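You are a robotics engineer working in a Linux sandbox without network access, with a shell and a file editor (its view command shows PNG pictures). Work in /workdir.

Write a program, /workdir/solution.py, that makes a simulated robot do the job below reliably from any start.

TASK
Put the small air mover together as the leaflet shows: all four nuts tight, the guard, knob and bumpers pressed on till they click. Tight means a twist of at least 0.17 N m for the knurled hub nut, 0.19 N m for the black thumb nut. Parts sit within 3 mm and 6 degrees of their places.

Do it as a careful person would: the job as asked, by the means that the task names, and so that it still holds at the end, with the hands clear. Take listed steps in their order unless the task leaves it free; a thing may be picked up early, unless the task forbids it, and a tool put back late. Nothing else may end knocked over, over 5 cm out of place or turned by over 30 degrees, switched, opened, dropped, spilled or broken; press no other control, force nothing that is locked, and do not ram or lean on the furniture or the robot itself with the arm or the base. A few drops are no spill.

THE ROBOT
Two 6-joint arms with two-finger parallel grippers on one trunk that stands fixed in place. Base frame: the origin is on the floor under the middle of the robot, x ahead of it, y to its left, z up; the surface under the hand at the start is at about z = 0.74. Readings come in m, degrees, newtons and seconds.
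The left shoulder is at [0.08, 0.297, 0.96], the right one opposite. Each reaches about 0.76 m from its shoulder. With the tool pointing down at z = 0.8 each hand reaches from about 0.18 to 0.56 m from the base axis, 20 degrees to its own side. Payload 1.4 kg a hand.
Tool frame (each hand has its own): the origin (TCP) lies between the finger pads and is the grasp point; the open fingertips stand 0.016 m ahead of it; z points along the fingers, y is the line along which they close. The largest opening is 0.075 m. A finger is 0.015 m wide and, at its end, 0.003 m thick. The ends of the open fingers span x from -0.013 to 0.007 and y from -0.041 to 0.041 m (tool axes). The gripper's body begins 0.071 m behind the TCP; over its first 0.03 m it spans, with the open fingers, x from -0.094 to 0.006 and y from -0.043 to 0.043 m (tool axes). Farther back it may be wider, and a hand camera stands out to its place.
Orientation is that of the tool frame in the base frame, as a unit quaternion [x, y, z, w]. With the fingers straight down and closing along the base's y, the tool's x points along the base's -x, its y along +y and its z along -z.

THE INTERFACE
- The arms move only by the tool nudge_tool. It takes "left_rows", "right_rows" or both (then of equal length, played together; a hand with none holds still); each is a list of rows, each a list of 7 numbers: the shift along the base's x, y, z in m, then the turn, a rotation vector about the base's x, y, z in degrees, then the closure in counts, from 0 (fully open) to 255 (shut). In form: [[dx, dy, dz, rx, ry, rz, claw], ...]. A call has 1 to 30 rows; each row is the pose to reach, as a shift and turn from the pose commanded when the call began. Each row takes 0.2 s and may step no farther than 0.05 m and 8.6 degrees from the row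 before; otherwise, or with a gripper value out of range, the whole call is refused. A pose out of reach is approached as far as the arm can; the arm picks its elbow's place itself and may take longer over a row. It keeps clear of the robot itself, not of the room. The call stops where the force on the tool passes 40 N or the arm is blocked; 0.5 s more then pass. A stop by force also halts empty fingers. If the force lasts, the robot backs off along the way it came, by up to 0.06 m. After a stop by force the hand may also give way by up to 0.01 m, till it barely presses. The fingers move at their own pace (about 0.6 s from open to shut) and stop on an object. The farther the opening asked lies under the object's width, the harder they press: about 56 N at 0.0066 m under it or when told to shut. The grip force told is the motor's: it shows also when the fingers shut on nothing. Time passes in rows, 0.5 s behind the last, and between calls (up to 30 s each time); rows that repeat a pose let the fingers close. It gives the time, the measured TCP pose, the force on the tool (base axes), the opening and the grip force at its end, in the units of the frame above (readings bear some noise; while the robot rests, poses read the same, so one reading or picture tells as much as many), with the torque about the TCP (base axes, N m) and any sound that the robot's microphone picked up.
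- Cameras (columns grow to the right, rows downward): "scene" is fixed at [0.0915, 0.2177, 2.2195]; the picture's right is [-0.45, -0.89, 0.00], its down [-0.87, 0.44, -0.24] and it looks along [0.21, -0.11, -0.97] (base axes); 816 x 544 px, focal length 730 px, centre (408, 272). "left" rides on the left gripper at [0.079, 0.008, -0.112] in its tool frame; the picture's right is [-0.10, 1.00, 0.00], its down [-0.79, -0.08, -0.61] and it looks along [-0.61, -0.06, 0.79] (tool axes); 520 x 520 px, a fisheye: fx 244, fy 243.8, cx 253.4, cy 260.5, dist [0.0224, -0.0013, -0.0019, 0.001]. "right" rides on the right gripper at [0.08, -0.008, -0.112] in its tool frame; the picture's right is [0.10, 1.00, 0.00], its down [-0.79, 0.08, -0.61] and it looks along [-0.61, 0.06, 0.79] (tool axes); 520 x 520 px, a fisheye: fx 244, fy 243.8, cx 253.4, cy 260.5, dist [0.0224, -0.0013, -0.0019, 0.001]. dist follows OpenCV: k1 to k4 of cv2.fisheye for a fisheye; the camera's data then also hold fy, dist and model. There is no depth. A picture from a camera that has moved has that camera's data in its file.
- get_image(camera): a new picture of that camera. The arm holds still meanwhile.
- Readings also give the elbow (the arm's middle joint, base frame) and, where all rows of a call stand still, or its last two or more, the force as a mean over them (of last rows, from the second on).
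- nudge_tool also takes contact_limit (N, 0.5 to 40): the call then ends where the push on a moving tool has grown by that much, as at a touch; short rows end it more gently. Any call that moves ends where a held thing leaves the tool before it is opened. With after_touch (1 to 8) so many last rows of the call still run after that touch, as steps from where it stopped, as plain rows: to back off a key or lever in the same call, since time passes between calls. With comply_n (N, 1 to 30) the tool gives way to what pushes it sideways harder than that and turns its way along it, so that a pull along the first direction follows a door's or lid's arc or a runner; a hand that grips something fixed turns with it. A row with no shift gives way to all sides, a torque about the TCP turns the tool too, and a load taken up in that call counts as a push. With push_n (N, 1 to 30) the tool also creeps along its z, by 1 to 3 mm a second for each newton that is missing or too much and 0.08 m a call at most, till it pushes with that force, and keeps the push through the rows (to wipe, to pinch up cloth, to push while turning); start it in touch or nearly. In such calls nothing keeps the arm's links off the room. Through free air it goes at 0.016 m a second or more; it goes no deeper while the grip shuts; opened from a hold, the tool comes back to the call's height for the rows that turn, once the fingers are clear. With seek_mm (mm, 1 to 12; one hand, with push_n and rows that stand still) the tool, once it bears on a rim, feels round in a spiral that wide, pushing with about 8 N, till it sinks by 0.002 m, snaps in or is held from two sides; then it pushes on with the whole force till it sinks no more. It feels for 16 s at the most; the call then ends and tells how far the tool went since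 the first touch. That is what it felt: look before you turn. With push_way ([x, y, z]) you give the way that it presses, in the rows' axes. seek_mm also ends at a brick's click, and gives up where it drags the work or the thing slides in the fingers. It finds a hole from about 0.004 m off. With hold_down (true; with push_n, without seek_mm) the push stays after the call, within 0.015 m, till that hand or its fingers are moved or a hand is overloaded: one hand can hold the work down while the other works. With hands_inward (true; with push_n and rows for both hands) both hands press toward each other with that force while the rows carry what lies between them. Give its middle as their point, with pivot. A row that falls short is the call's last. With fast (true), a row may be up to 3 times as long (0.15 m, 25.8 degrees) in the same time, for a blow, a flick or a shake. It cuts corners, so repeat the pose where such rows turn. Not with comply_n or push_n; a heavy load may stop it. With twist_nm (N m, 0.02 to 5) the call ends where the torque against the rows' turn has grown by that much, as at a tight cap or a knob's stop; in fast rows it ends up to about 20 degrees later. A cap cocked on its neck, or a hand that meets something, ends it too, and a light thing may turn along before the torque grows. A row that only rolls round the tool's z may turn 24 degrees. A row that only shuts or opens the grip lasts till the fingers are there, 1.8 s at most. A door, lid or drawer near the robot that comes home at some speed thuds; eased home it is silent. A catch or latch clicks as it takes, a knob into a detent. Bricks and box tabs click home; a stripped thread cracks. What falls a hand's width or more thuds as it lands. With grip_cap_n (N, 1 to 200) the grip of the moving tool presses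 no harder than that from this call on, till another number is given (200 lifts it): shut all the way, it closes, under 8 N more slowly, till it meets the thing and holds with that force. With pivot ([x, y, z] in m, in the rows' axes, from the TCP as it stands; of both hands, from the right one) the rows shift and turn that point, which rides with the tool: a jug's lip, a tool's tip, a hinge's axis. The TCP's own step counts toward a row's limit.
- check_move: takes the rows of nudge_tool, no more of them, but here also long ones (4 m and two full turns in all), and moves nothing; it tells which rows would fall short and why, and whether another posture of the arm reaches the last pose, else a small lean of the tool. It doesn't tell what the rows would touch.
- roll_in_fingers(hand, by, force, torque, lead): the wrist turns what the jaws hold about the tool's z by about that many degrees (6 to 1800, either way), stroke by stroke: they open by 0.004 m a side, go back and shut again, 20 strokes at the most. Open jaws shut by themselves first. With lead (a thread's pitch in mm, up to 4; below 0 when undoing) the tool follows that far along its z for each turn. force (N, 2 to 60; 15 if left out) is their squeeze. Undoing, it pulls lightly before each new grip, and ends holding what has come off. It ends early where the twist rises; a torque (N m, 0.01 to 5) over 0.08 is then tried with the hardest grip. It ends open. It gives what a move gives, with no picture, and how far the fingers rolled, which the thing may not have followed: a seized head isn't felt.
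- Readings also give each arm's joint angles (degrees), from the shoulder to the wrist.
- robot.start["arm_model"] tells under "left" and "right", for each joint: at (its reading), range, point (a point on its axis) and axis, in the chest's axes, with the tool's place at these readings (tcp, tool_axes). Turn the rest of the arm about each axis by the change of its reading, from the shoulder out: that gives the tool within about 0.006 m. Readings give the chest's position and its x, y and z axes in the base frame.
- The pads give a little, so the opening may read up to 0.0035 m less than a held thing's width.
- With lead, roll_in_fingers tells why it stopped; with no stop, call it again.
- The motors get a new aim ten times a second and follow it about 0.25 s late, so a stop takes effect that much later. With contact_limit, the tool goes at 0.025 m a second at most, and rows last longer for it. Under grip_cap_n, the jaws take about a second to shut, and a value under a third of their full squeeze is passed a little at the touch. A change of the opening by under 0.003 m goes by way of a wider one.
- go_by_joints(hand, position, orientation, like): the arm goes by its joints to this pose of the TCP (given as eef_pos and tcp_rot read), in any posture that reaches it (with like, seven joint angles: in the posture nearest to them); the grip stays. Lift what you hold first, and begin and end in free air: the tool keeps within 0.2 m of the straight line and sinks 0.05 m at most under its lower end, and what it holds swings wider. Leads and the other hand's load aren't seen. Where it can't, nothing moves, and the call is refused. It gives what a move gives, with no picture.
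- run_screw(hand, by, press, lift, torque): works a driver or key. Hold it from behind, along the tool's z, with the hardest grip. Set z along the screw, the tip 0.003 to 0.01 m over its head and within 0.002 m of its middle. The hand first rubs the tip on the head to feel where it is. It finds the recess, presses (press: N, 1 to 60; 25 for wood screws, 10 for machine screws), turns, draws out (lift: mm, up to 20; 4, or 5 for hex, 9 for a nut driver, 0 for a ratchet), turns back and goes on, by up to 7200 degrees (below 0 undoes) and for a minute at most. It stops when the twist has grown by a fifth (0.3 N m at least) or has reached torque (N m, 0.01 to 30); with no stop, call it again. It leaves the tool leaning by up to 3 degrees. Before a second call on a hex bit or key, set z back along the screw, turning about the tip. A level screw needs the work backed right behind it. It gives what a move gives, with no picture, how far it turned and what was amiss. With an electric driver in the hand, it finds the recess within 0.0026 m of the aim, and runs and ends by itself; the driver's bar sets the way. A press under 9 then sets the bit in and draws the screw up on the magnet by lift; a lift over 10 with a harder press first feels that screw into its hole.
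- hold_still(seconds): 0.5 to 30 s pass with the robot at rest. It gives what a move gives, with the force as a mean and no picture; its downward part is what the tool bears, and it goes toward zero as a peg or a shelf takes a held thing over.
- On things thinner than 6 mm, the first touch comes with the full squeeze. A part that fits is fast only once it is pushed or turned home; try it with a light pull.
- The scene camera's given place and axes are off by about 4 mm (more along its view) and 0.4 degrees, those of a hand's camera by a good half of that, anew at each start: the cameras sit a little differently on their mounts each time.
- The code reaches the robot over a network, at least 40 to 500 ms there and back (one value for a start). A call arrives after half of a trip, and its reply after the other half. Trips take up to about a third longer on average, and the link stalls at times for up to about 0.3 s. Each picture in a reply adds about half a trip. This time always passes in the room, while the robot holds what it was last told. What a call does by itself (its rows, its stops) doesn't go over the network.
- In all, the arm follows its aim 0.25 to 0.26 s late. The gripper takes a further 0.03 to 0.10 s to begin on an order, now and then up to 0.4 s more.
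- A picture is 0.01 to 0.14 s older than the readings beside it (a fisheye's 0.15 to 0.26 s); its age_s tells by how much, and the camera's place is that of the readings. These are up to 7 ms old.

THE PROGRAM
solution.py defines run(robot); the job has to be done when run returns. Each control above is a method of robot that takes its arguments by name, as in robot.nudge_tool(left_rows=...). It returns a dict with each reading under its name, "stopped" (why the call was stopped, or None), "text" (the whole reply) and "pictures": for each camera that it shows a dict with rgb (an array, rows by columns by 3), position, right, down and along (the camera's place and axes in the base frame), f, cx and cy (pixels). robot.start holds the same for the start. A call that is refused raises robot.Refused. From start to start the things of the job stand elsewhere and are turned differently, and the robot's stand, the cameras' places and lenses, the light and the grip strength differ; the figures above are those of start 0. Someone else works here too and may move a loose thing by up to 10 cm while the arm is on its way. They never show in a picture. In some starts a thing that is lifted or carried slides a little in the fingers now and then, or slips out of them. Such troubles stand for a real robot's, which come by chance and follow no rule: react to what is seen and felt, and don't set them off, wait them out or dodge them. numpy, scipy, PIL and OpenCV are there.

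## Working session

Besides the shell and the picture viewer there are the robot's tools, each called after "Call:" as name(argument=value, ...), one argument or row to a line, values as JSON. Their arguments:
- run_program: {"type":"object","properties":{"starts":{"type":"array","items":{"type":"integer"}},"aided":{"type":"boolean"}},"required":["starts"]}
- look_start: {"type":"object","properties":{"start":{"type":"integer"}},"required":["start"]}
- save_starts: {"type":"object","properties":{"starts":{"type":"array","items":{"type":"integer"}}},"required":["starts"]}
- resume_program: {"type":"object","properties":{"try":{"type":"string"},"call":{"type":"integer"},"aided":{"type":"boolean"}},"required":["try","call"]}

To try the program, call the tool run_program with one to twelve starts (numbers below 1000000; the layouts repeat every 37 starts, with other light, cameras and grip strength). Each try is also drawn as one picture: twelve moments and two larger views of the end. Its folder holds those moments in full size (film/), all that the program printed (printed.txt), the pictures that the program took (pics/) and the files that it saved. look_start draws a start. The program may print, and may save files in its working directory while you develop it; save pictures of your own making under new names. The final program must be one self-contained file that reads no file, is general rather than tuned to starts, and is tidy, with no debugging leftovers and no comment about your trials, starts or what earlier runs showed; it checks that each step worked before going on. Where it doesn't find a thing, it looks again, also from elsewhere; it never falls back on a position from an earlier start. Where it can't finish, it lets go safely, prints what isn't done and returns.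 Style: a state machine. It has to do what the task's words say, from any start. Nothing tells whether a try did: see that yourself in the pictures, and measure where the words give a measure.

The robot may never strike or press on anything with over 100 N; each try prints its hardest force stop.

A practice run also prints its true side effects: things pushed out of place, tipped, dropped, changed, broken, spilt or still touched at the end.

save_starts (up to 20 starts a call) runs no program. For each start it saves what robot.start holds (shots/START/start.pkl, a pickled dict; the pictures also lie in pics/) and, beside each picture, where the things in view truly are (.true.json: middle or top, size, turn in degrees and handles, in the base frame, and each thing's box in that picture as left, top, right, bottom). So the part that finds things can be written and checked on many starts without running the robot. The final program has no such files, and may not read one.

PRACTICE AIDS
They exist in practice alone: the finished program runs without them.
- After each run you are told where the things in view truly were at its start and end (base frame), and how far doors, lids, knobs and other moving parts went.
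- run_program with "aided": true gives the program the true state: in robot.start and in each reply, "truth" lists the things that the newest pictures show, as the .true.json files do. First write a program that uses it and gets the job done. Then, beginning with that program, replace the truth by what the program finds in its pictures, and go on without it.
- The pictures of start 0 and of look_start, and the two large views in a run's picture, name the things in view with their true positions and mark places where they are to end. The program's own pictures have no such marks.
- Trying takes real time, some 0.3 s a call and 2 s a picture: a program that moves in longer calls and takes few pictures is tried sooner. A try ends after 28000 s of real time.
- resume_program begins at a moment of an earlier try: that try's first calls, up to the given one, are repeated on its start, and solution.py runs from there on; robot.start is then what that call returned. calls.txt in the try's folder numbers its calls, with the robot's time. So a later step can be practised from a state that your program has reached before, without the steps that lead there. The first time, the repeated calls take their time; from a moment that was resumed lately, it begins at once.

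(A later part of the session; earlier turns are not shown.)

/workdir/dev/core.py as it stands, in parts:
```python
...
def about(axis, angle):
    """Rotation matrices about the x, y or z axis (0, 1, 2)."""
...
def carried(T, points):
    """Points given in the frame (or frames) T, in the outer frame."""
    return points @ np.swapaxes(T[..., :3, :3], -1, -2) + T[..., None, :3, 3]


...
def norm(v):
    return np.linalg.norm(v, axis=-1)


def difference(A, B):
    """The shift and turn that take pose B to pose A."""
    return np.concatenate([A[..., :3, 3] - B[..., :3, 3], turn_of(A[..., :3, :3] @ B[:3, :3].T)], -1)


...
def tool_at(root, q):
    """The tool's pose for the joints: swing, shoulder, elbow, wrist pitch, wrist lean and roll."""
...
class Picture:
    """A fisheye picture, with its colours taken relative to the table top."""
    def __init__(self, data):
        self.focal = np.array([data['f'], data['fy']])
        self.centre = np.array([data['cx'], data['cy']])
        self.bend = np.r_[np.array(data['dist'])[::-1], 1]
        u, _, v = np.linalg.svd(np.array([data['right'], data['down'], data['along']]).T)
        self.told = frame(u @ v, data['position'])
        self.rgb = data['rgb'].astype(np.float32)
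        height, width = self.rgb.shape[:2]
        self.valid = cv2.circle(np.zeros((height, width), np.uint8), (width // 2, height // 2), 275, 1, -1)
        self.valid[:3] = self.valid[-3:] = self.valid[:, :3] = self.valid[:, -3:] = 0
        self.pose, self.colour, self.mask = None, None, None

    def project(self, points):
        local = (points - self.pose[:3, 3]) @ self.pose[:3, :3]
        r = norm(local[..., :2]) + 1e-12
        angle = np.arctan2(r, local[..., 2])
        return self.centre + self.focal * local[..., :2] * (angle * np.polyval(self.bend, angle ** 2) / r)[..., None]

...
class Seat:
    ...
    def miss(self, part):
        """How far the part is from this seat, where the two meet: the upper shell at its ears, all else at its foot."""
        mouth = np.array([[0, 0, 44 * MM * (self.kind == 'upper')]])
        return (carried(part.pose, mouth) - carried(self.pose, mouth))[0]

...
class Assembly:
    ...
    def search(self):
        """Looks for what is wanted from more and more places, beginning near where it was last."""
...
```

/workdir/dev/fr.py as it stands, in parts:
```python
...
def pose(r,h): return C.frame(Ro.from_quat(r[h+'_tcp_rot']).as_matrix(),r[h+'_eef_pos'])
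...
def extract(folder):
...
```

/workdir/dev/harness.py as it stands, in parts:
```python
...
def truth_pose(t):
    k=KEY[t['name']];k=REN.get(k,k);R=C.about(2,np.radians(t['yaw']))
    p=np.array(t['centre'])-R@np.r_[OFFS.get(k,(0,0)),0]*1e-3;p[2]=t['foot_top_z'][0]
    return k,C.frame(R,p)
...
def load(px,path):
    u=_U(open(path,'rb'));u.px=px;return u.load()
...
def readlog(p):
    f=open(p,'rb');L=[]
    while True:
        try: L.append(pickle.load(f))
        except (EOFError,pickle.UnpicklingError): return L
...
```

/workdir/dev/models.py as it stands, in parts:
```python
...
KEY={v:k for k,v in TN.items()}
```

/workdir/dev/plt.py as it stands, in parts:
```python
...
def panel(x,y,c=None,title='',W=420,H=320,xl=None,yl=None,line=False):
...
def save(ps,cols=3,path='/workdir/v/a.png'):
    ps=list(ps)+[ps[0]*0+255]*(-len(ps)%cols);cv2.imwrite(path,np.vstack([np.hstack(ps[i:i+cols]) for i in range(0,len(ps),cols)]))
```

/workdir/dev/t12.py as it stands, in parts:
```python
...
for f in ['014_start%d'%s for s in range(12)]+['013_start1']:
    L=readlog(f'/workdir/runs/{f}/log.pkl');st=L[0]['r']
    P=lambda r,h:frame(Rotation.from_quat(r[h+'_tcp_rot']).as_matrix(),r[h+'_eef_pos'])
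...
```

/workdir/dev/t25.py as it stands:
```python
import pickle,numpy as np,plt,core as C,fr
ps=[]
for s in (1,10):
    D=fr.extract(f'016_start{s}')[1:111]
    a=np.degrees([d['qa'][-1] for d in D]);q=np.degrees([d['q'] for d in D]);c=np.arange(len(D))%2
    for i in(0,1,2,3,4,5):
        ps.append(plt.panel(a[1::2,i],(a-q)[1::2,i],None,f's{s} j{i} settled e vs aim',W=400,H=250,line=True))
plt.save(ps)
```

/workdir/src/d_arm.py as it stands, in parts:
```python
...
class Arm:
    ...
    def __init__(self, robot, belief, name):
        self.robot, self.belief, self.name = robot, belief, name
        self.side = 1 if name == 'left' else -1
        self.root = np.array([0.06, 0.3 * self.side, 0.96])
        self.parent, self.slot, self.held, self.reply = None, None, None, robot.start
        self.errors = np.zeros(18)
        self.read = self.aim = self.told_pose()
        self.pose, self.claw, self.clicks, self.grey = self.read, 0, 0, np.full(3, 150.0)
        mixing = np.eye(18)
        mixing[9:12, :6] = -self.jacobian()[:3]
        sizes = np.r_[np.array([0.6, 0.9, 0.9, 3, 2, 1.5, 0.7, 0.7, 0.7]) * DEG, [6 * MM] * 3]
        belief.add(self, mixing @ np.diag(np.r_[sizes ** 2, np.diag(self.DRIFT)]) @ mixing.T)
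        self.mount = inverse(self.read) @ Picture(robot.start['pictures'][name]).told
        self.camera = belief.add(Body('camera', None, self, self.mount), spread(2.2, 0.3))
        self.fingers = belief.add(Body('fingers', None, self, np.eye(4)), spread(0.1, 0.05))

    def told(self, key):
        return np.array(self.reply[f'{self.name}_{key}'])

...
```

View /workdir/v/a.png

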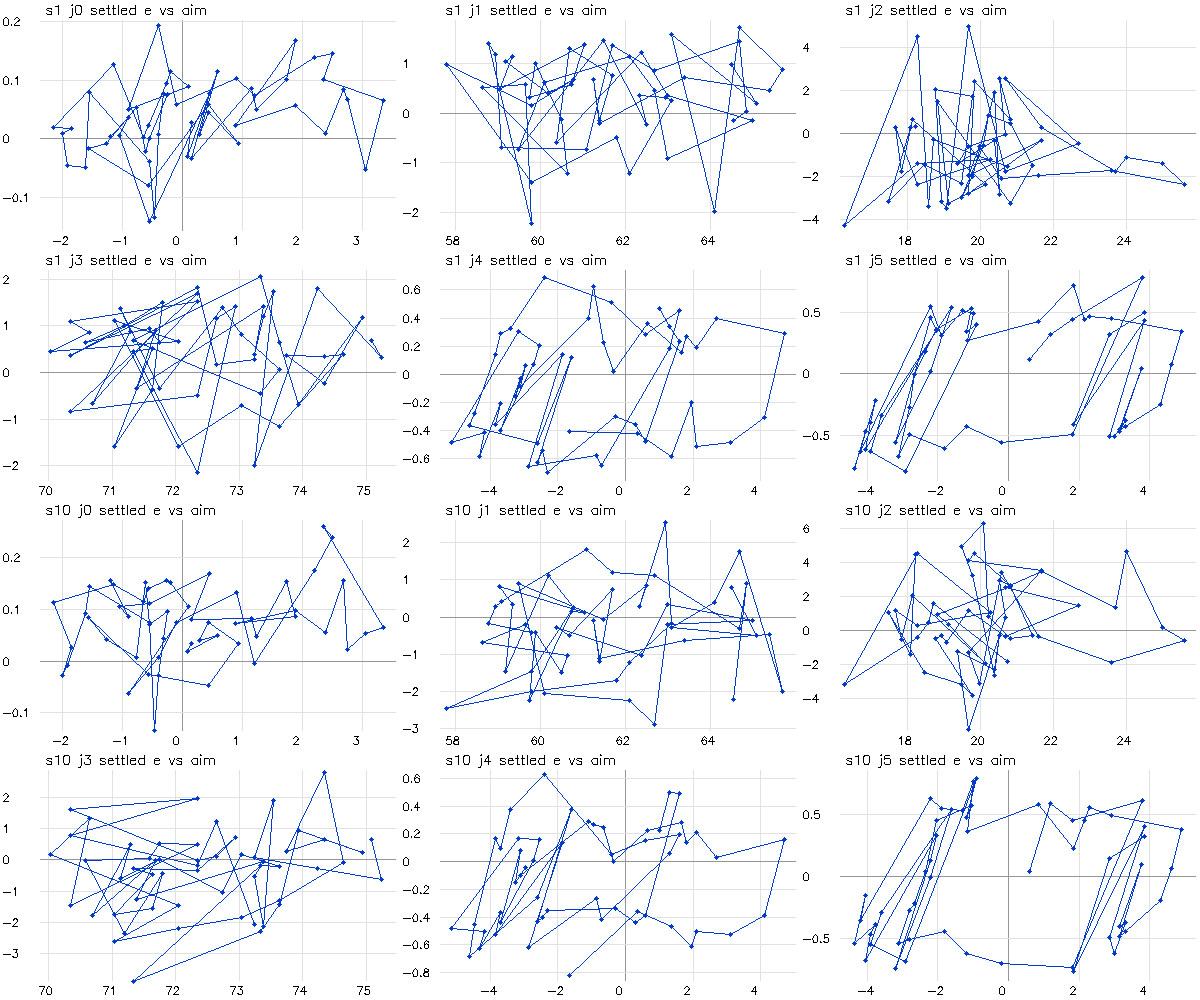

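```bash
cd /workdir/dev; sed -i 's/\[1:111\]/[112:]/' t25.py; python t25.py; python - <<'E'
import fr,numpy as np
np.set_printoptions(precision=2,suppress=True,linewidth=200)
D=fr.extract('016_start1')
f=lambda v,p=2:' '.join(f'{x:{p+4}.{p}f}' for x in v)
for d in D[20:30]+D[130:146]:
    print(d['n'],len(d['qa']),'aim',f(np.degrees(d['qa'][-1][1:4])),'q',f(np.degrees(d['q'][1:4])),'told',f(np.array(d['qj'])[[1,3,4]],1),'exyz',f((d['aim'][:3,3]-d['T'][:3,3])*1e3,1),'F',f(d['w'][:3],1))
E
```

```text
21 1 aim  61.23  17.83  71.69 q  60.54  19.61  70.78 told  60.5  19.6  70.8 exyz   0.4   0.8   1.8 F  -1.4  -0.3  -0.8
22 1 aim  61.38  18.13  70.69 q  61.38  17.77  71.20 told  61.3  17.9  71.2 exyz   1.3  -0.7  -1.1 F  -3.8  -0.4   0.7
23 1 aim  61.38  18.13  70.69 q  61.52  17.48  71.36 told  61.3  17.8  71.1 exyz   1.3  -0.7  -1.2 F  -3.0  -0.5   0.2
24 3 aim  61.68  20.13  71.29 q  61.04  22.34  70.55 told  61.4  21.5  71.0 exyz   2.3  -1.5   4.9 F   6.5   0.0  -0.4
25 1 aim  61.68  20.13  71.29 q  60.91  22.50  70.41 told  61.4  21.6  70.9 exyz   2.1  -1.3   4.4 F   6.4  -0.8   0.4
26 1 aim  60.68  19.13  71.14 q  59.28  22.62  69.78 told  59.2  22.8  69.7 exyz   2.5  -1.0   3.9 F   4.2   1.2   0.6
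27 1 aim  60.68  19.13  71.14 q  59.37  22.42  69.77 told  59.2  22.8  69.6 exyz   2.0  -1.0   3.7 F   2.5   0.0   0.0
28 1 aim  60.38  18.83  71.74 q  60.45  18.33  71.14 told  60.5  18.2  71.3 exyz  -3.5   1.0  -2.9 F  -3.8  -0.2   0.9
29 1 aim  60.38  18.83  71.74 q  60.98  17.33  72.09 told  60.6  18.1  71.7 exyz  -1.9   0.9  -2.0 F  -3.7   0.8   0.2
30 3 aim  62.38  20.83  72.74 q  61.16  24.06  71.73 told  61.4  23.6  72.0 exyz   3.9   1.0   4.3 F   6.4  -0.3  -1.7
131 1 aim  44.79  62.58  80.68 q  44.62  62.66  81.26 told  44.6  62.7  81.2 exyz   2.3   0.7  -1.4 F  -7.3  -0.6   0.0
132 1 aim  44.79  62.58  80.68 q  44.66  62.55  81.11 told  44.6  62.6  81.0 exyz   1.3   1.7  -1.3 F  -6.7   0.5  -0.8
133 1 aim  44.49  60.58  80.08 q  44.57  60.66  80.52 told  44.5  60.8  80.5 exyz   2.1   1.1   0.4 F  -3.8  -1.0  -1.1
134 1 aim  44.49  60.58  80.08 q  44.60  60.37  80.56 told  44.5  60.5  80.4 exyz   1.1   1.2  -0.4 F  -5.7  -0.5  -1.2
135 3 aim  44.19  58.58  80.23 q  44.35  58.65  80.22 told  44.4  58.5  80.3 exyz   0.2  -0.6   1.1 F   5.4  -1.0   0.3
136 1 aim  44.19  58.58  80.23 q  44.35  58.63  80.24 told  44.4  58.6  80.3 exyz   0.2  -0.6   1.0 F   5.3   0.2   1.0
137 1 aim  44.49  58.88  80.83 q  44.36  59.32  80.38 told  44.4  59.3  80.4 exyz  -0.3   0.3   1.1 F   6.4  -0.5   1.3
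138 1 aim  44.49  58.88  80.83 q  44.48  59.10  80.49 told  44.4  59.2  80.4 exyz  -0.6   0.1   1.0 F  -4.3  -0.6  -1.7
139 1 aim  44.34  59.48  81.43 q  44.48  58.95  81.43 told  44.5  59.0  81.4 exyz  -1.9   1.8  -0.6 F  -2.0   0.2  -0.4
140 1 aim  44.34  59.48  81.43 q  44.58  58.94  81.56 told  44.5  59.1  81.4 exyz  -1.4   1.9  -0.2 F   2.3   0.3   1.5
141 3 aim  44.64  59.18  80.43 q  44.51  59.15  80.86 told  44.5  59.2  80.8 exyz   1.4  -2.1  -1.6 F  -2.1   1.2   1.0
142 1 aim  44.64  59.18  80.43 q  44.53  59.10  80.81 told  44.5  59.2  80.7 exyz   1.0  -1.6  -1.5 F  -0.6  -0.5   0.3
143 1 aim  44.34  58.58  79.83 q  44.43  58.85  80.22 told  44.4  58.9  80.1 exyz   2.6  -0.9   1.0 F  -1.5  -0.8  -1.6
144 1 aim  44.34  58.58  79.83 q  44.29  59.02  79.98 told  44.4  58.9  80.1 exyz   2.2  -0.6   0.9 F  -2.5  -0.3  -1.0
145 1 aim  44.04  60.58  79.68 q  44.23  60.57  79.98 told  44.4  60.3  80.1 exyz   1.1   1.4   0.9 F   7.3  -1.5   0.8
146 1 aim  44.04  60.58  79.68 q  43.97  61.17  79.51 told  44.1  61.0  79.6 exyz   1.5   1.7   1.7 F   7.7  -0.6   1.1
```

View /workdir/v/a.png

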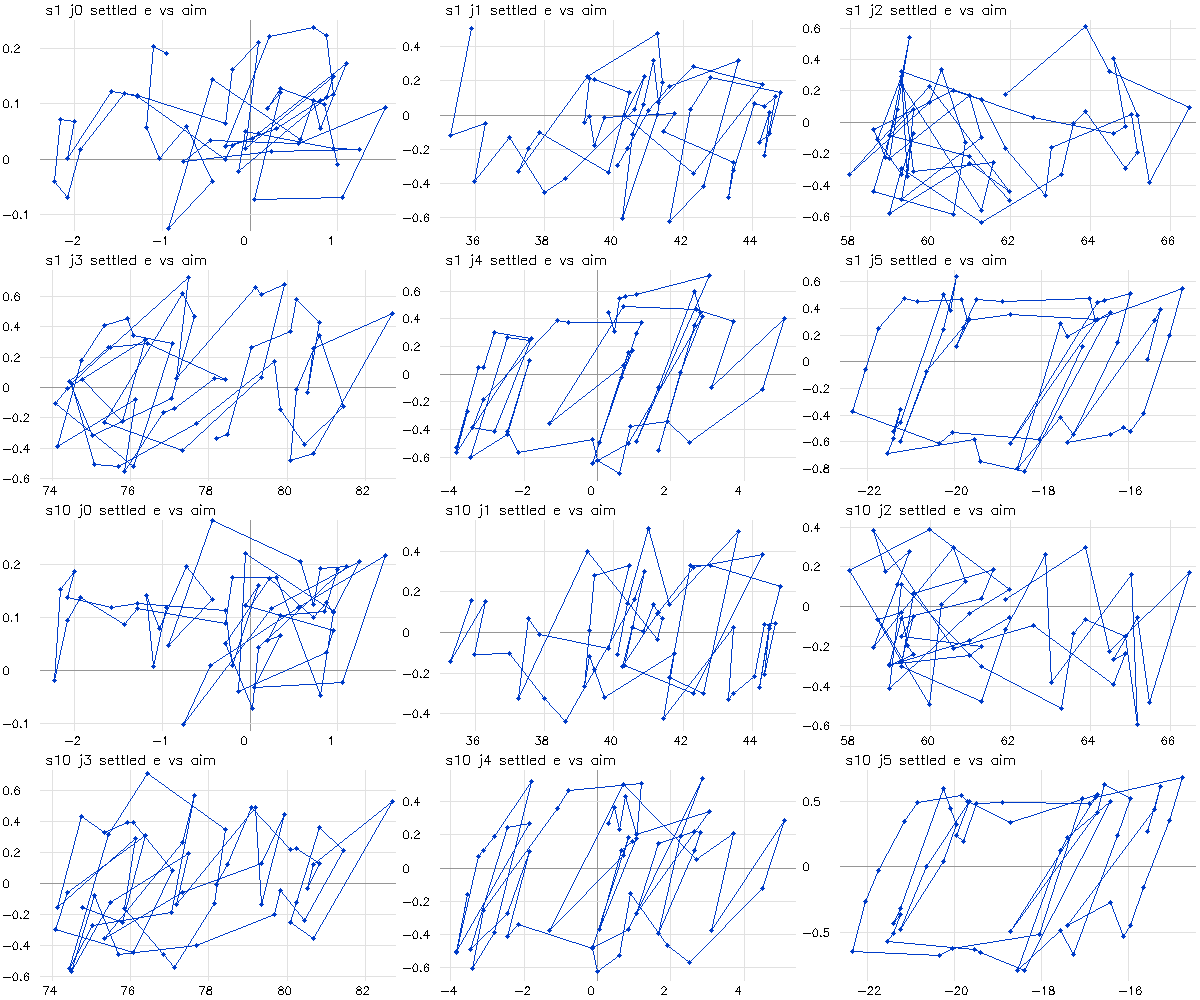

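```bash
cd /workdir/dev; cat > t26.py <<'E'
import pickle,numpy as np,plt,core as C,fr
from scipy.optimize import least_squares
np.set_printoptions(precision=2,suppress=True,linewidth=200)
def sim(D,lag):
    q=D[0]['qa0'].copy();out=[]
    for d in D:
        for a in d['qa']: q=np.clip(q,a-lag,a+lag)
        out.append(q)
    return np.array(out)
for s in (1,3,10,12):
  for sl in(slice(1,111),slice(112,None)):
    D=fr.extract(f'016_start{s}')[sl];root=np.array([.06,-.3,.96]);T=np.array([d['T'] for d in D])
    def res(x,k=slice(3,None,2)):
        P=C.tool_at(root,sim(D,np.radians(abs(x[:6]))))
        r=np.array([C.difference(t,p) for t,p in zip(T,P)])*np.repeat([1e3,57.3*3],3)-x[6:];return r[k]
    o=least_squares(lambda x:res(x).ravel(),np.r_[.1,.3,.2,.45,.45,.5,np.zeros(6)],diff_step=.02)
    print(s,abs(o.x[:6]),'bias',o.x[6:9],'res',res(o.x).std(0)/[1,1,1,3,3,3],'unsettled',res(o.x,slice(2,None,2)).std(0)[:3],'nolag',res(o.x*0).std(0)[:3], 'still',np.diff(T[:,:3,3],axis=0)[::2].std(0)*1e3)
E
python t26.py
```

```text
1 [0.03 0.07 0.05 0.15 0.44 0.53] bias [-0.18 -0.15 -0.68] res [1.52 0.42 2.43 0.14 0.49 0.12] unsettled [2.1  0.53 2.56] nolag [1.62 1.25 2.56] still [0.98 0.35 0.89]
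1 [0.04 0.24 0.02 0.33 0.49 0.52] bias [-0.19 -0.33 -0.57] res [0.62 0.5  0.62 0.12 0.17 0.12] unsettled [0.95 0.58 0.82] nolag [1.33 1.31 1.53] still [0.74 0.37 0.5 ]
3 [0.02 0.19 0.02 0.33 0.4  0.54] bias [-0.66 -0.28 -0.7 ] res [1.91 0.53 2.66 0.12 0.58 0.11] unsettled [2.36 0.71 2.75] nolag [2.09 1.26 2.91] still [1.39 0.4  1.48]
3 [0.04 0.22 0.04 0.34 0.35 0.5 ] bias [-0.29 -0.32 -0.73] res [0.9  0.67 0.83 0.12 0.19 0.12] unsettled [1.06 0.73 0.94] nolag [1.58 1.03 1.6 ] still [0.8  0.41 0.53]
10 [0.03 0.07 0.   0.34 0.37 0.56] bias [-0.23 -0.37 -0.43] res [1.55 0.54 2.73 0.13 0.49 0.1 ] unsettled [2.53 0.58 3.14] nolag [1.71 0.96 2.84] still [1.51 0.36 1.56]
10 [0.03 0.23 0.06 0.25 0.37 0.56] bias [-0.32 -0.52 -0.26] res [0.69 0.38 0.63 0.12 0.17 0.11] unsettled [0.92 0.44 0.74] nolag [1.23 1.08 1.47] still [0.68 0.33 0.45]
12 [0.02 0.01 0.23 0.07 0.43 0.41] bias [-0.22 -0.45 -0.58] res [1.86 0.54 2.59 0.13 0.53 0.13] unsettled [3.07 0.58 3.43] nolag [1.98 1.19 2.66] still [1.8  0.35 2.35]
12 [0.04 0.23 0.03 0.36 0.46 0.37] bias [-0.57 -0.4  -0.49] res [0.69 0.45 0.86 0.12 0.16 0.13] unsettled [0.98 0.49 0.9 ] nolag [1.51 1.24 1.53] still [0.76 0.35 0.5 ]
```

```bash
cd /workdir/dev; cat > t27.py <<'E'
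import pickle,numpy as np,plt,core as C
np.set_printoptions(precision=2,suppress=True,linewidth=200)
D=pickle.load(open('/workdir/tmp/fr.pkl','rb'))
X=[]
lag=np.radians([.03,.3,.05,.45,.45,.5])
for a,b in zip(D,D[1:]):
    if a['f']==b['f'] and a['h']==b['h'] and b['st']=='ALIGN' and not a['stop'] and not b['stop']:
        ea,eb=a['aim'][:3,3]-a['T'][:3,3],b['aim'][:3,3]-b['T'][:3,3];s=b['q'][0];R=C.about(2,s)
        de=(eb-ea)@R*1e3;mv=(b['aim'][:3,3]-a['aim'][:3,3])@R*1e3
        X.append(np.r_[np.degrees(b['q'][2]),np.degrees(np.arccos(-b['T'][2,2])),de,mv,np.degrees(b['qa'][-1]-b['qa0']),np.degrees(a['qa'][-1]-a['qa0'])])
X=np.array(X);rev=(X[:,11]*X[:,17]<0)*1
plt.save([plt.panel(X[:,0],X[:,2],rev,'de radial vs elbow (red: j3 reversed)'),plt.panel(X[:,0],X[:,3],rev,'de side vs elbow'),plt.panel(X[:,0],X[:,4],rev,'de z vs elbow'),
plt.panel(X[:,1],X[:,2],rev,'de radial vs tilt'),plt.panel(X[:,11],X[:,2],rev,'de radial vs dj3'),plt.panel(X[:,0],X[:,1],rev,'tilt vs elbow')])
E
python t27.py
```

```text
(no output)
```

View /workdir/v/a.png

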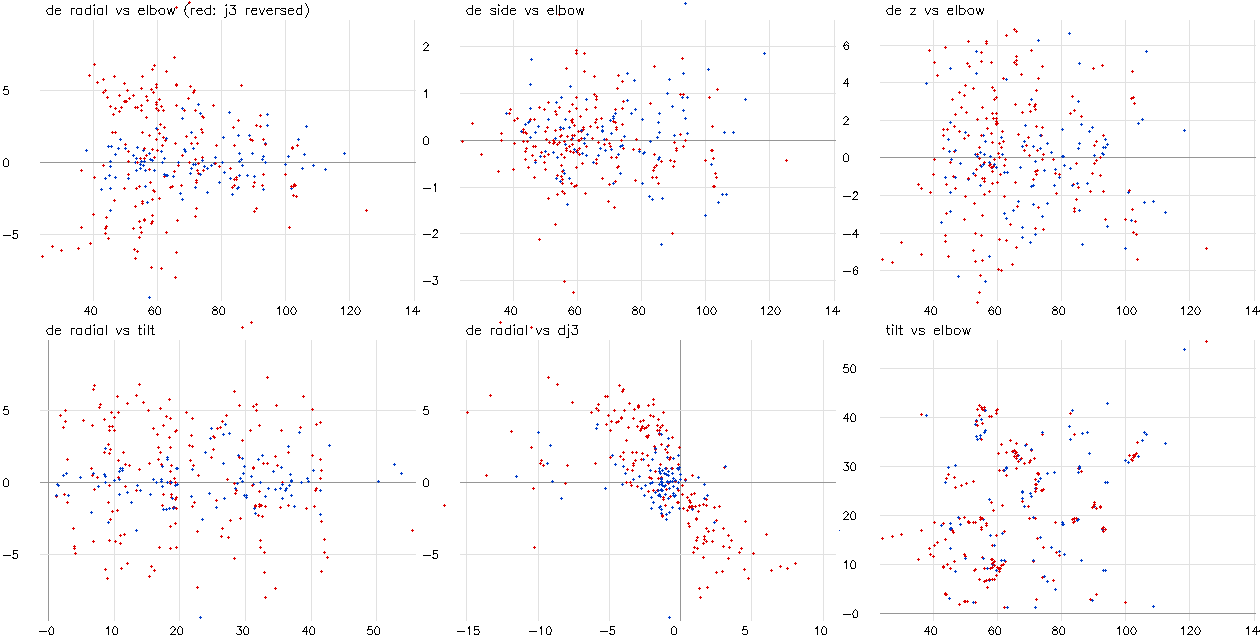

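```bash
cd /workdir/dev; cat > t28.py <<'E'
import re,sys,pickle
from harness import *
import fr
run=sys.argv[1]
import glob
rows=[]
for f in sorted(glob.glob(f'/workdir/runs/{run}_start*')):
    L={e['n']:e for e in readlog(f+'/log.pkl')};lines=[l for l in open(f+'/out.txt') if l.startswith('@')]
    for l,l2 in zip(lines,lines[1:]):
        m=re.match(r'@ (\d+)-(\d+) \S+ \S+ (hub nut|\S+) ALIGN miss \[(.*?)\]',l)
        if not m: continue
        n=int(m[2]);e=L[n]
        if e['name']!='get_image': continue
        kind=m[3];miss=np.array(m[4].split(),float);h=e['args']['camera'];T=fr.pose(L[n-1]['r'],h)
        th=[(t,*truth_pose(t)) for t in e['r'].get('truth',[]) if t['name'] in KEY]
        low=[X for t,k,X in th if k=='lower'];c=[(C.norm(X[:3,3]-T[:3,3]),X,t) for t,k,X in th if k==kind]
        if not low or not c: continue
        d,X,t=min(c,key=lambda c:c[0])
        if d>.09: continue
        spots=[s for k,b,s,*_ in C.LEAFLET if k==kind][0];S=C.carried(low[0],np.c_[np.array(spots)*1e-3,np.zeros(len(spots))])
        tm=(X[:3,3]-S[C.norm((S-X[:3,3])[:,:2]).argmin()])*1e3
        hd=np.arctan2(-T[0,1]*-1,T[1,1]);R=C.about(2,-hd);tilt=np.degrees(np.arccos(-T[2,2]));hd=np.arctan2(-T[0,1],T[1,1]);R=C.about(2,hd)
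        dt=float(re.search(r'\+(\d+)',l2)[1])
        rows.append((kind,round(tilt),f[-2:],n,(miss@R)[:2],(tm@R)[:2],((miss-tm)@R)[:2],t['tilt'],'BAD' if 'BAD' in l2 else 'seek' if dt>8.5 else ''))
for r in sorted(rows,key=lambda r:r[:2]): print(r[0][:6],*r[1:4],'est',r[4].round(1),'true',r[5].round(1),'err',r[6].round(1),*r[7:])
E
python t28.py 015 | sed -E 's/ +/ /g; s/\[ /[/g'
```

```text
bumper 14 t4 164 est [1. -0.2] true [0.8 -2.1] err [0.2 1.8] 0 
bumper 32 t0 221 est [-0.6 0.1] true [5.3 -1. ] err [-5.9 1.1] 4 BAD
bumper 34 t0 194 est [-0.5 0.7] true [2.6 -0.3] err [-3.1 1. ] 4 BAD
bumper 41 t0 167 est [1.5 0.5] true [5.3 -1. ] err [-3.8 1.5] 4 BAD
capaci 9 t8 312 est [0.5 -0.9] true [1.7 -0.5] err [-1.2 -0.3] 0 
capaci 17 t9 327 est [-1.3 -0.5] true [-0.6 -0.7] err [-0.7 0.2] 1 
grille 29 t9 347 est [0.6 0.4] true [-0.1 -0.8] err [0.7 1.1] 1 
grille 37 t8 331 est [1.5 -0.1] true [0.7 0.6] err [0.8 -0.7] 0 
guard 12 t1 175 est [0.7 0.3] true [0.9 -0.6] err [-0.2 0.9] 0 
guard 13 14 254 est [1.2 -1.4] true [1.2 -2.1] err [0.1 0.7] 1 
guard 14 t4 182 est [0.5 -0.5] true [-0.4 -1. ] err [0.9 0.6] 0 
guard 32 t0 279 est [-5.3 0. ] true [-4.8 -0.5] err [-0.6 0.5] 0 
hub nu 3 t3 219 est [-4. 2.9] true [-10.7 1.3] err [6.7 1.6] 5 seek
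hub nu 7 t3 199 est [-6.5 1.1] true [-9. -0.4] err [2.6 1.6] 4 BAD
hub nu 10 t8 160 est [-5.6 -1.4] true [-7.6 -1.1] err [2.1 -0.3] 8 
hub nu 15 t9 253 est [-6.4 0.4] true [-10.5 -0.6] err [4.1 0.9] 5 BAD
hub nu 17 t9 233 est [0.1 0.4] true [-4.1 -0.5] err [4.2 0.9] 3 BAD
hub nu 18 t9 219 est [-1.5 -0. ] true [-3.3 -1.1] err [1.8 1.1] 0 BAD
hub nu 20 t2 263 est [0.5 0.2] true [-0.8 0.2] err [1.3 -0. ] 0 
impell 11 t3 170 est [-0.5 0.5] true [-1.4 -0.9] err [0.9 1.5] 0 
impell 20 t2 216 est [-0.9 0.4] true [-0.8 0.2] err [-0.1 0.2] 1 
impell 28 t9 197 est [0.2 0.4] true [-2. -0.8] err [2.1 1.2] 2 
impell 30 t8 121 est [1. -0.6] true [-0.5 -0.4] err [1.4 -0.2] 0 BAD
impell 30 t8 132 est [-0.2 1.2] true [-1.6 2.2] err [1.4 -1. ] 2 
knob 3 t8 276 est [-0.3 -1. ] true [-0.1 -0.6] err [-0.2 -0.5] 1 
knob 7 t9 299 est [1.1 -0.4] true [1.2 -0.2] err [-0.2 -0.2] 1 
motor 9 t2 197 est [-0.5 0.5] true [1. 0.1] err [-1.6 0.4] 1 
motor 11 t3 151 est [0.9 0.5] true [3.4 1.1] err [-2.6 -0.6] 0 
motor 16 t8 98 est [-1. -1.4] true [1.2 -1.3] err [-2.2 -0.1] 1 
motor 19 t9 174 est [-0.1 0.4] true [1.6 -0.1] err [-1.7 0.5] 1 
mount 1 t3 64 est [1.4 -1.4] true [2.5 -1.9] err [-1.2 0.5] 1 
mount 7 t9 150 est [-0.3 -0.6] true [-1.2 -1.5] err [0.9 1. ] 1 
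mount 8 t9 124 est [0.1 -0.2] true [1.1 -0.5] err [-1. 0.3] 1 
mount 9 t3 92 est [-2.1 -0.1] true [-0.7 -0.2] err [-1.4 0.1] 1 
mount 9 t3 130 est [-0.1 0.3] true [1.7 -0.6] err [-1.8 0.9] 2 seek
mount 11 t2 176 est [-0.9 1.3] true [-0.4 1.4] err [-0.5 -0.2] 1 
mount 16 t9 103 est [-0.5 -0. ] true [0.9 -1.4] err [-1.5 1.3] 1 seek
mount 18 10 100 est [0.2 0.1] true [1.5 0.7] err [-1.3 -0.6] 1 seek
mount 19 10 138 est [0.2 -0.3] true [-0.2 0.5] err [0.4 -0.8] 1 
mount 19 12 105 est [2.3 0.6] true [4.7 1. ] err [-2.4 -0.5] 2 
mount 22 t2 154 est [-1.1 1.4] true [0.7 1.1] err [-1.7 0.3] 0 seek
mount 33 t2 106 est [1.2 0.3] true [3.8 -0.1] err [-2.7 0.5] 1 BAD
mount 33 t2 133 est [1.4 1.3] true [3.9 1.3] err [-2.5 0. ] 1 seek
mount 34 t8 56 est [-1.1 0.2] true [-1.7 0. ] err [0.6 0.2] 1 
mount 36 12 124 est [-0.7 1.5] true [3. 1.5] err [-3.7 0. ] 1 BAD
mount 36 12 145 est [0. -0.8] true [4.5 -1.5] err [-4.5 0.7] 0 BAD
mount 37 12 133 est [1.9 0.2] true [5.9 0. ] err [-4.1 0.2] 2 BAD
mount 39 10 176 est [-0.3 -0.7] true [2.8 -0.8] err [-3.2 0.1] 0 BAD
mount 40 t8 36 est [-1.5 0.1] true [-0.6 0.2] err [-0.9 -0.1] 0 
mount 41 10 167 est [-3.9 -4.9] true [-1.9 -5.6] err [-2. 0.6] 2 BAD
mount 41 t8 75 est [-0. 0.8] true [0.5 0.5] err [-0.6 0.4] 1 seek
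mount 42 10 194 est [-2.6 -0.9] true [0.6 -1.1] err [-3.3 0.2] 2 BAD
nut 2 14 271 est [0.3 -0.7] true [0.5 -2.1] err [-0.2 1.3] 1 
nut 11 t0 83 est [-0.1 0.3] true [-1. -0.1] err [0.9 0.5] 1 
nut 11 14 103 est [-0.7 0.2] true [-0.9 0.6] err [0.1 -0.4] 1 
nut 19 t4 210 est [0.4 -0.1] true [2.1 -1.4] err [-1.7 1.2] 1 
nut 20 t0 302 est [1.7 0.3] true [1.8 -0.4] err [-0.2 0.8] 0 
nut 25 t1 202 est [-3.6 -0.1] true [-1.7 -0.9] err [-1.9 0.8] 1 seek
nut 27 t1 64 est [-5.4 -0.2] true [-5.3 -0.9] err [-0.1 0.7] 1 seek
nut 30 t4 75 est [0.6 -1. ] true [2. -2.1] err [-1.4 1.1] 1 
nut 30 t5 158 est [0. -0.3] true [-0.2 -0.4] err [0.2 0.1] 1 seek
upper 19 14 64 est [-0.7 -1.6] true [-0.6 -2. ] err [-0.1 0.4] 1 
upper 22 t7 60 est [-3.9 0.7] true [-4. 0.] err [0.1 0.7] 0 seek
upper 27 t0 63 est [-3.1 -0.5] true [-4. -2.3] err [0.9 1.9] 2 
upper 27 t4 55 est [-0.8 -0.8] true [-0.2 -1.6] err [-0.7 0.9] 1 
upper 37 t5 98 est [-0.6 1.5] true [-0.5 1.6] err [-0.1 -0.1] 1 seek
```

```bash
cd /workdir/dev; cat sheet.py; R=../runs; python sheet.py ../v/a.png 3 1.0 290,330,730,770 $R/015_start12/ov/124.jpg $R/015_start12/ov/145.jpg $R/015_start0/ov/221.jpg $R/015_start9/ov/219.jpg $R/015_start3/ov/151.jpg $R/015_start3/ov/130.jpg
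```

```text
import sys,cv2,numpy as np,glob
# sheet.py out cols scale crop(x0,y0,x1,y1|-) files...
out,cols,sc,crop=sys.argv[1],int(sys.argv[2]),float(sys.argv[3]),sys.argv[4]
ims=[]
for f in sys.argv[5:]:
    im=cv2.imread(f)
    if crop!='-':
        x0,y0,x1,y1=map(int,crop.split(','));im=im[y0:y1,x0:x1]
    im=cv2.resize(im,None,fx=sc,fy=sc,interpolation=cv2.INTER_CUBIC if sc>1 else cv2.INTER_AREA)
    cv2.putText(im,f.split('/')[-1][:-4],(3,14),0,.5,(0,255,255),1);ims.append(im)
h=max(i.shape[0] for i in ims);w=max(i.shape[1] for i in ims)
M=np.zeros((h*((len(ims)+cols-1)//cols),w*cols,3),np.uint8)
for k,i in enumerate(ims): M[k//cols*h:k//cols*h+i.shape[0],k%cols*w:k%cols*w+i.shape[1]]=i
cv2.imwrite(out,M)
```

View /workdir/v/a.png

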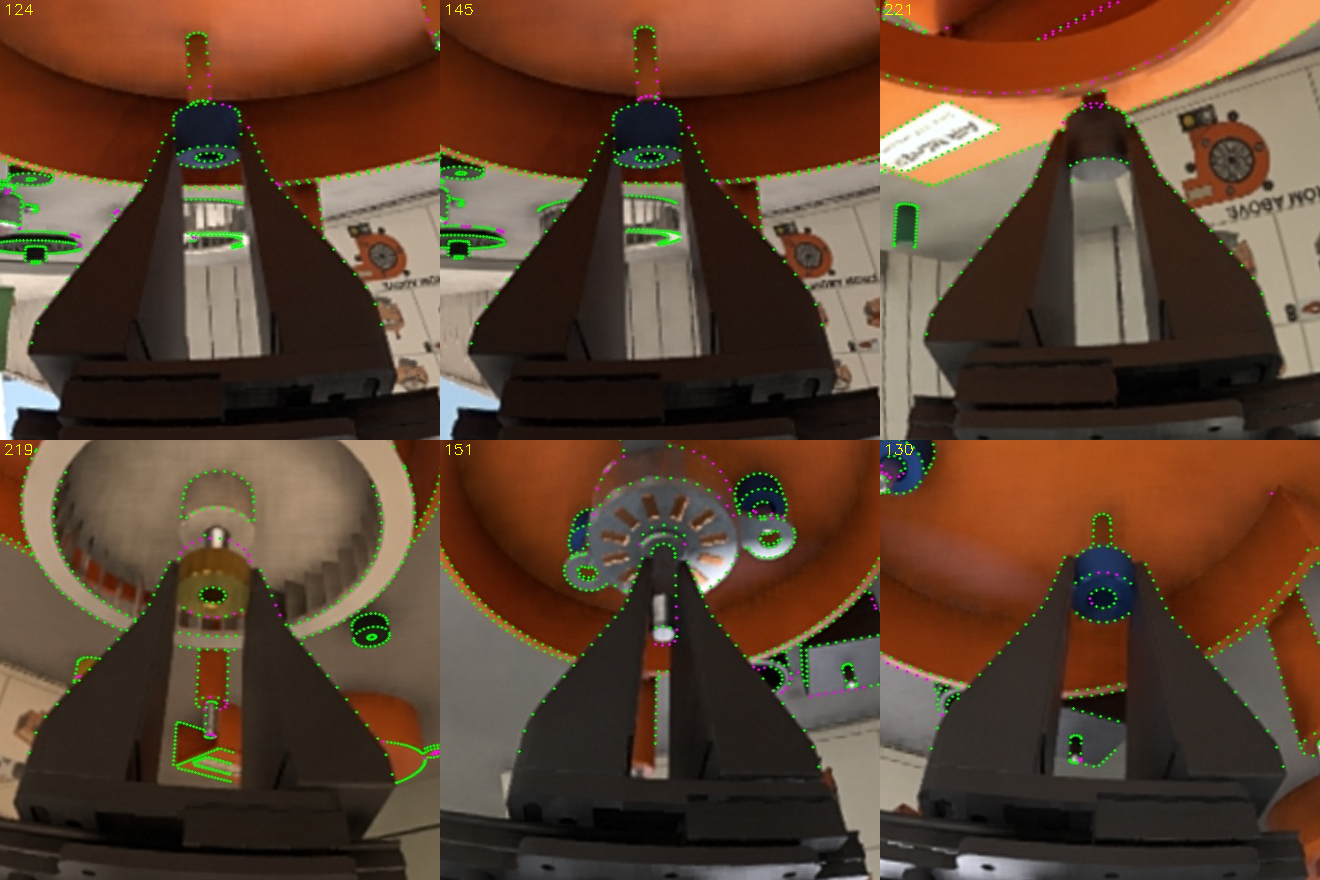

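```bash
cd /workdir/dev; python - <<'E'
import json,glob
seen={}
for f in glob.glob('/workdir/shots/[0-9]/pics/*.true.json')+glob.glob('/workdir/shots/[0-9]/*.true.json'):
    d=json.load(open(f));d=d if isinstance(d,list) else d.get('things',d)
    for t in d: seen.setdefault(t['name'],t)
for k,t in seen.items(): print({a:b for a,b in t.items() if a not in('box','centre','yaw','tilt')})
E
cat > crop.py <<'E'
import sys
from harness import *
# crop.py scale x0,y0,x1,y1 cols folder:n ...
k=float(sys.argv[1]);x0,y0,x1,y1=map(int,sys.argv[2].split(','));cols=int(sys.argv[3]);ims=[];cache={}
for a in sys.argv[4:]:
    f,n=a.split(':')
    if f not in cache: cache={f:{e['n']:e for e in readlog(f'/workdir/runs/{f}/log.pkl')}}
    e=cache[f][int(n)];im=e['r']['pictures'][e['args']['camera']]['rgb'][y0:y1,x0:x1,::-1][::-1,::-1]
    im=cv2.resize(np.clip(255*(im/255.)**.7,0,255).astype(np.uint8),None,fx=k,fy=k,interpolation=cv2.INTER_CUBIC);cv2.putText(im,a[4:],(3,14),0,.5,(0,255,255));ims.append(im)
import plt;plt.save(ims,cols)
E
python crop.py 4 205,195,300,290 3 015_start9:219 015_start9:209 015_start2:256 015_start2:270 015_start0:221 015_start4:164
```

```text
{'name': 'lower fan shell', 'size': [0.225, 0.228, 0.104], 'foot_top_z': [0.74, 0.844]}
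{'name': 'rubber motor mount', 'size': [0.02, 0.02, 0.014], 'foot_top_z': [0.74, 0.754]}
{'name': 'fan motor', 'size': [0.093, 0.083, 0.063], 'foot_top_z': [0.74, 0.803]}
{'name': 'white impeller', 'size': [0.132, 0.132, 0.028], 'foot_top_z': [0.74, 0.768]}
{'name': 'green capacitor', 'size': [0.026, 0.026, 0.046], 'foot_top_z': [0.74, 0.786]}
{'name': 'snout grille', 'size': [0.005, 0.063, 0.078], 'foot_top_z': [0.745, 0.823]}
{'name': 'upper fan shell', 'size': [0.225, 0.2, 0.062], 'foot_top_z': [0.74, 0.802]}
{'name': 'knurled hub nut', 'size': [0.024, 0.024, 0.014], 'foot_top_z': [0.74, 0.754]}
{'name': 'inlet guard', 'size': [0.11, 0.11, 0.027], 'foot_top_z': [0.74, 0.767]}
{'name': 'yellow speed knob', 'size': [0.028, 0.028, 0.018], 'foot_top_z': [0.74, 0.758]}
{'name': 'black thumb nut', 'size': [0.026, 0.026, 0.015], 'foot_top_z': [0.74, 0.755]}
{'name': 'rubber bumper', 'size': [0.02, 0.02, 0.018], 'foot_top_z': [0.74, 0.758]}
```

View /workdir/v/a.png

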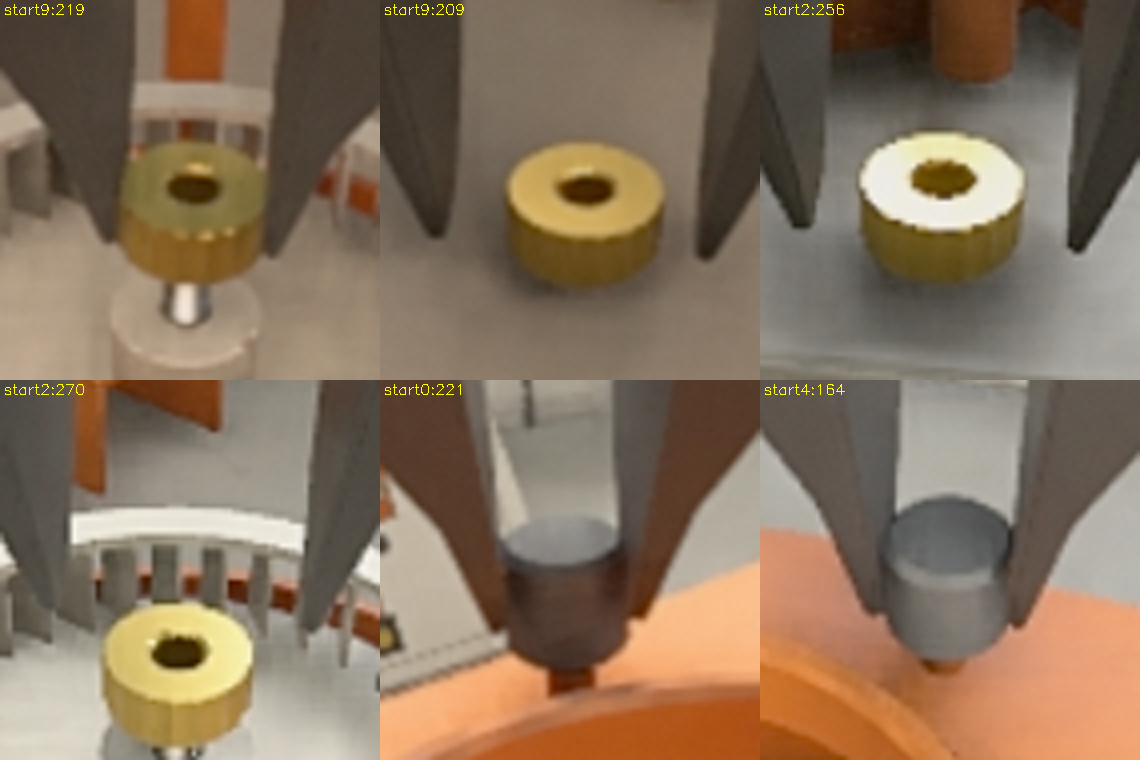

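```bash
cd /workdir/dev; cat > t29.py <<'E'
# the most side-on close views of each small part, resampled to a metric grid through its axis
from harness import *
import glob,plt
best={}
for f in sorted(glob.glob('/workdir/runs/015_start*')):
    for e in readlog(f+'/log.pkl'):
        if e['name']!='get_image': continue
        d=e['r']['pictures'][e['args']['camera']];eye=np.array(d['position'])
        for t in e['r'].get('truth',[]):
            if t['name'] not in KEY or t['tilt']>3: continue
            k,T=truth_pose(t);v=eye-np.array(t['centre']);el=np.degrees(np.arcsin(v[2]/C.norm(v)))
            if k in('mount','bumper','hub nut','nut','knob') and C.norm(v)<.17: best.setdefault(k,[]).append((el,f[-11:],e['n'],C.norm(v),t['centre'],d))
    for k in best: best[k]=sorted(best[k],key=lambda b:b[0])[:30]
ims=[]
for k,L in best.items():
    for el,f,n,dist,c,d in [L[0],L[8],L[17],L[25]]:
        p=C.Picture(d);p.pose=p.told;eye=p.told[:3,3];w=np.array(c)-eye;w/=C.norm(w);u=np.cross(w,C.UP);u/=C.norm(u);v=np.cross(w,u)
        g=np.arange(-150,150)*.16e-3;P=c+g[None,:,None]*u+g[:,None,None]*v
        im=cv2.remap(d['rgb'][:,:,::-1].copy(),p.project(P).astype(np.float32),None,cv2.INTER_CUBIC);im=(255*(im/255.)**.7).astype(np.uint8)
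        cv2.putText(im,f'{k} {f} {n} el{el:.0f}',(3,14),0,.45,(0,255,255));ims.append(im[20:-40] if 0 else im)
plt.save(ims,4)
E
python t29.py
```

```text
(no output)
```

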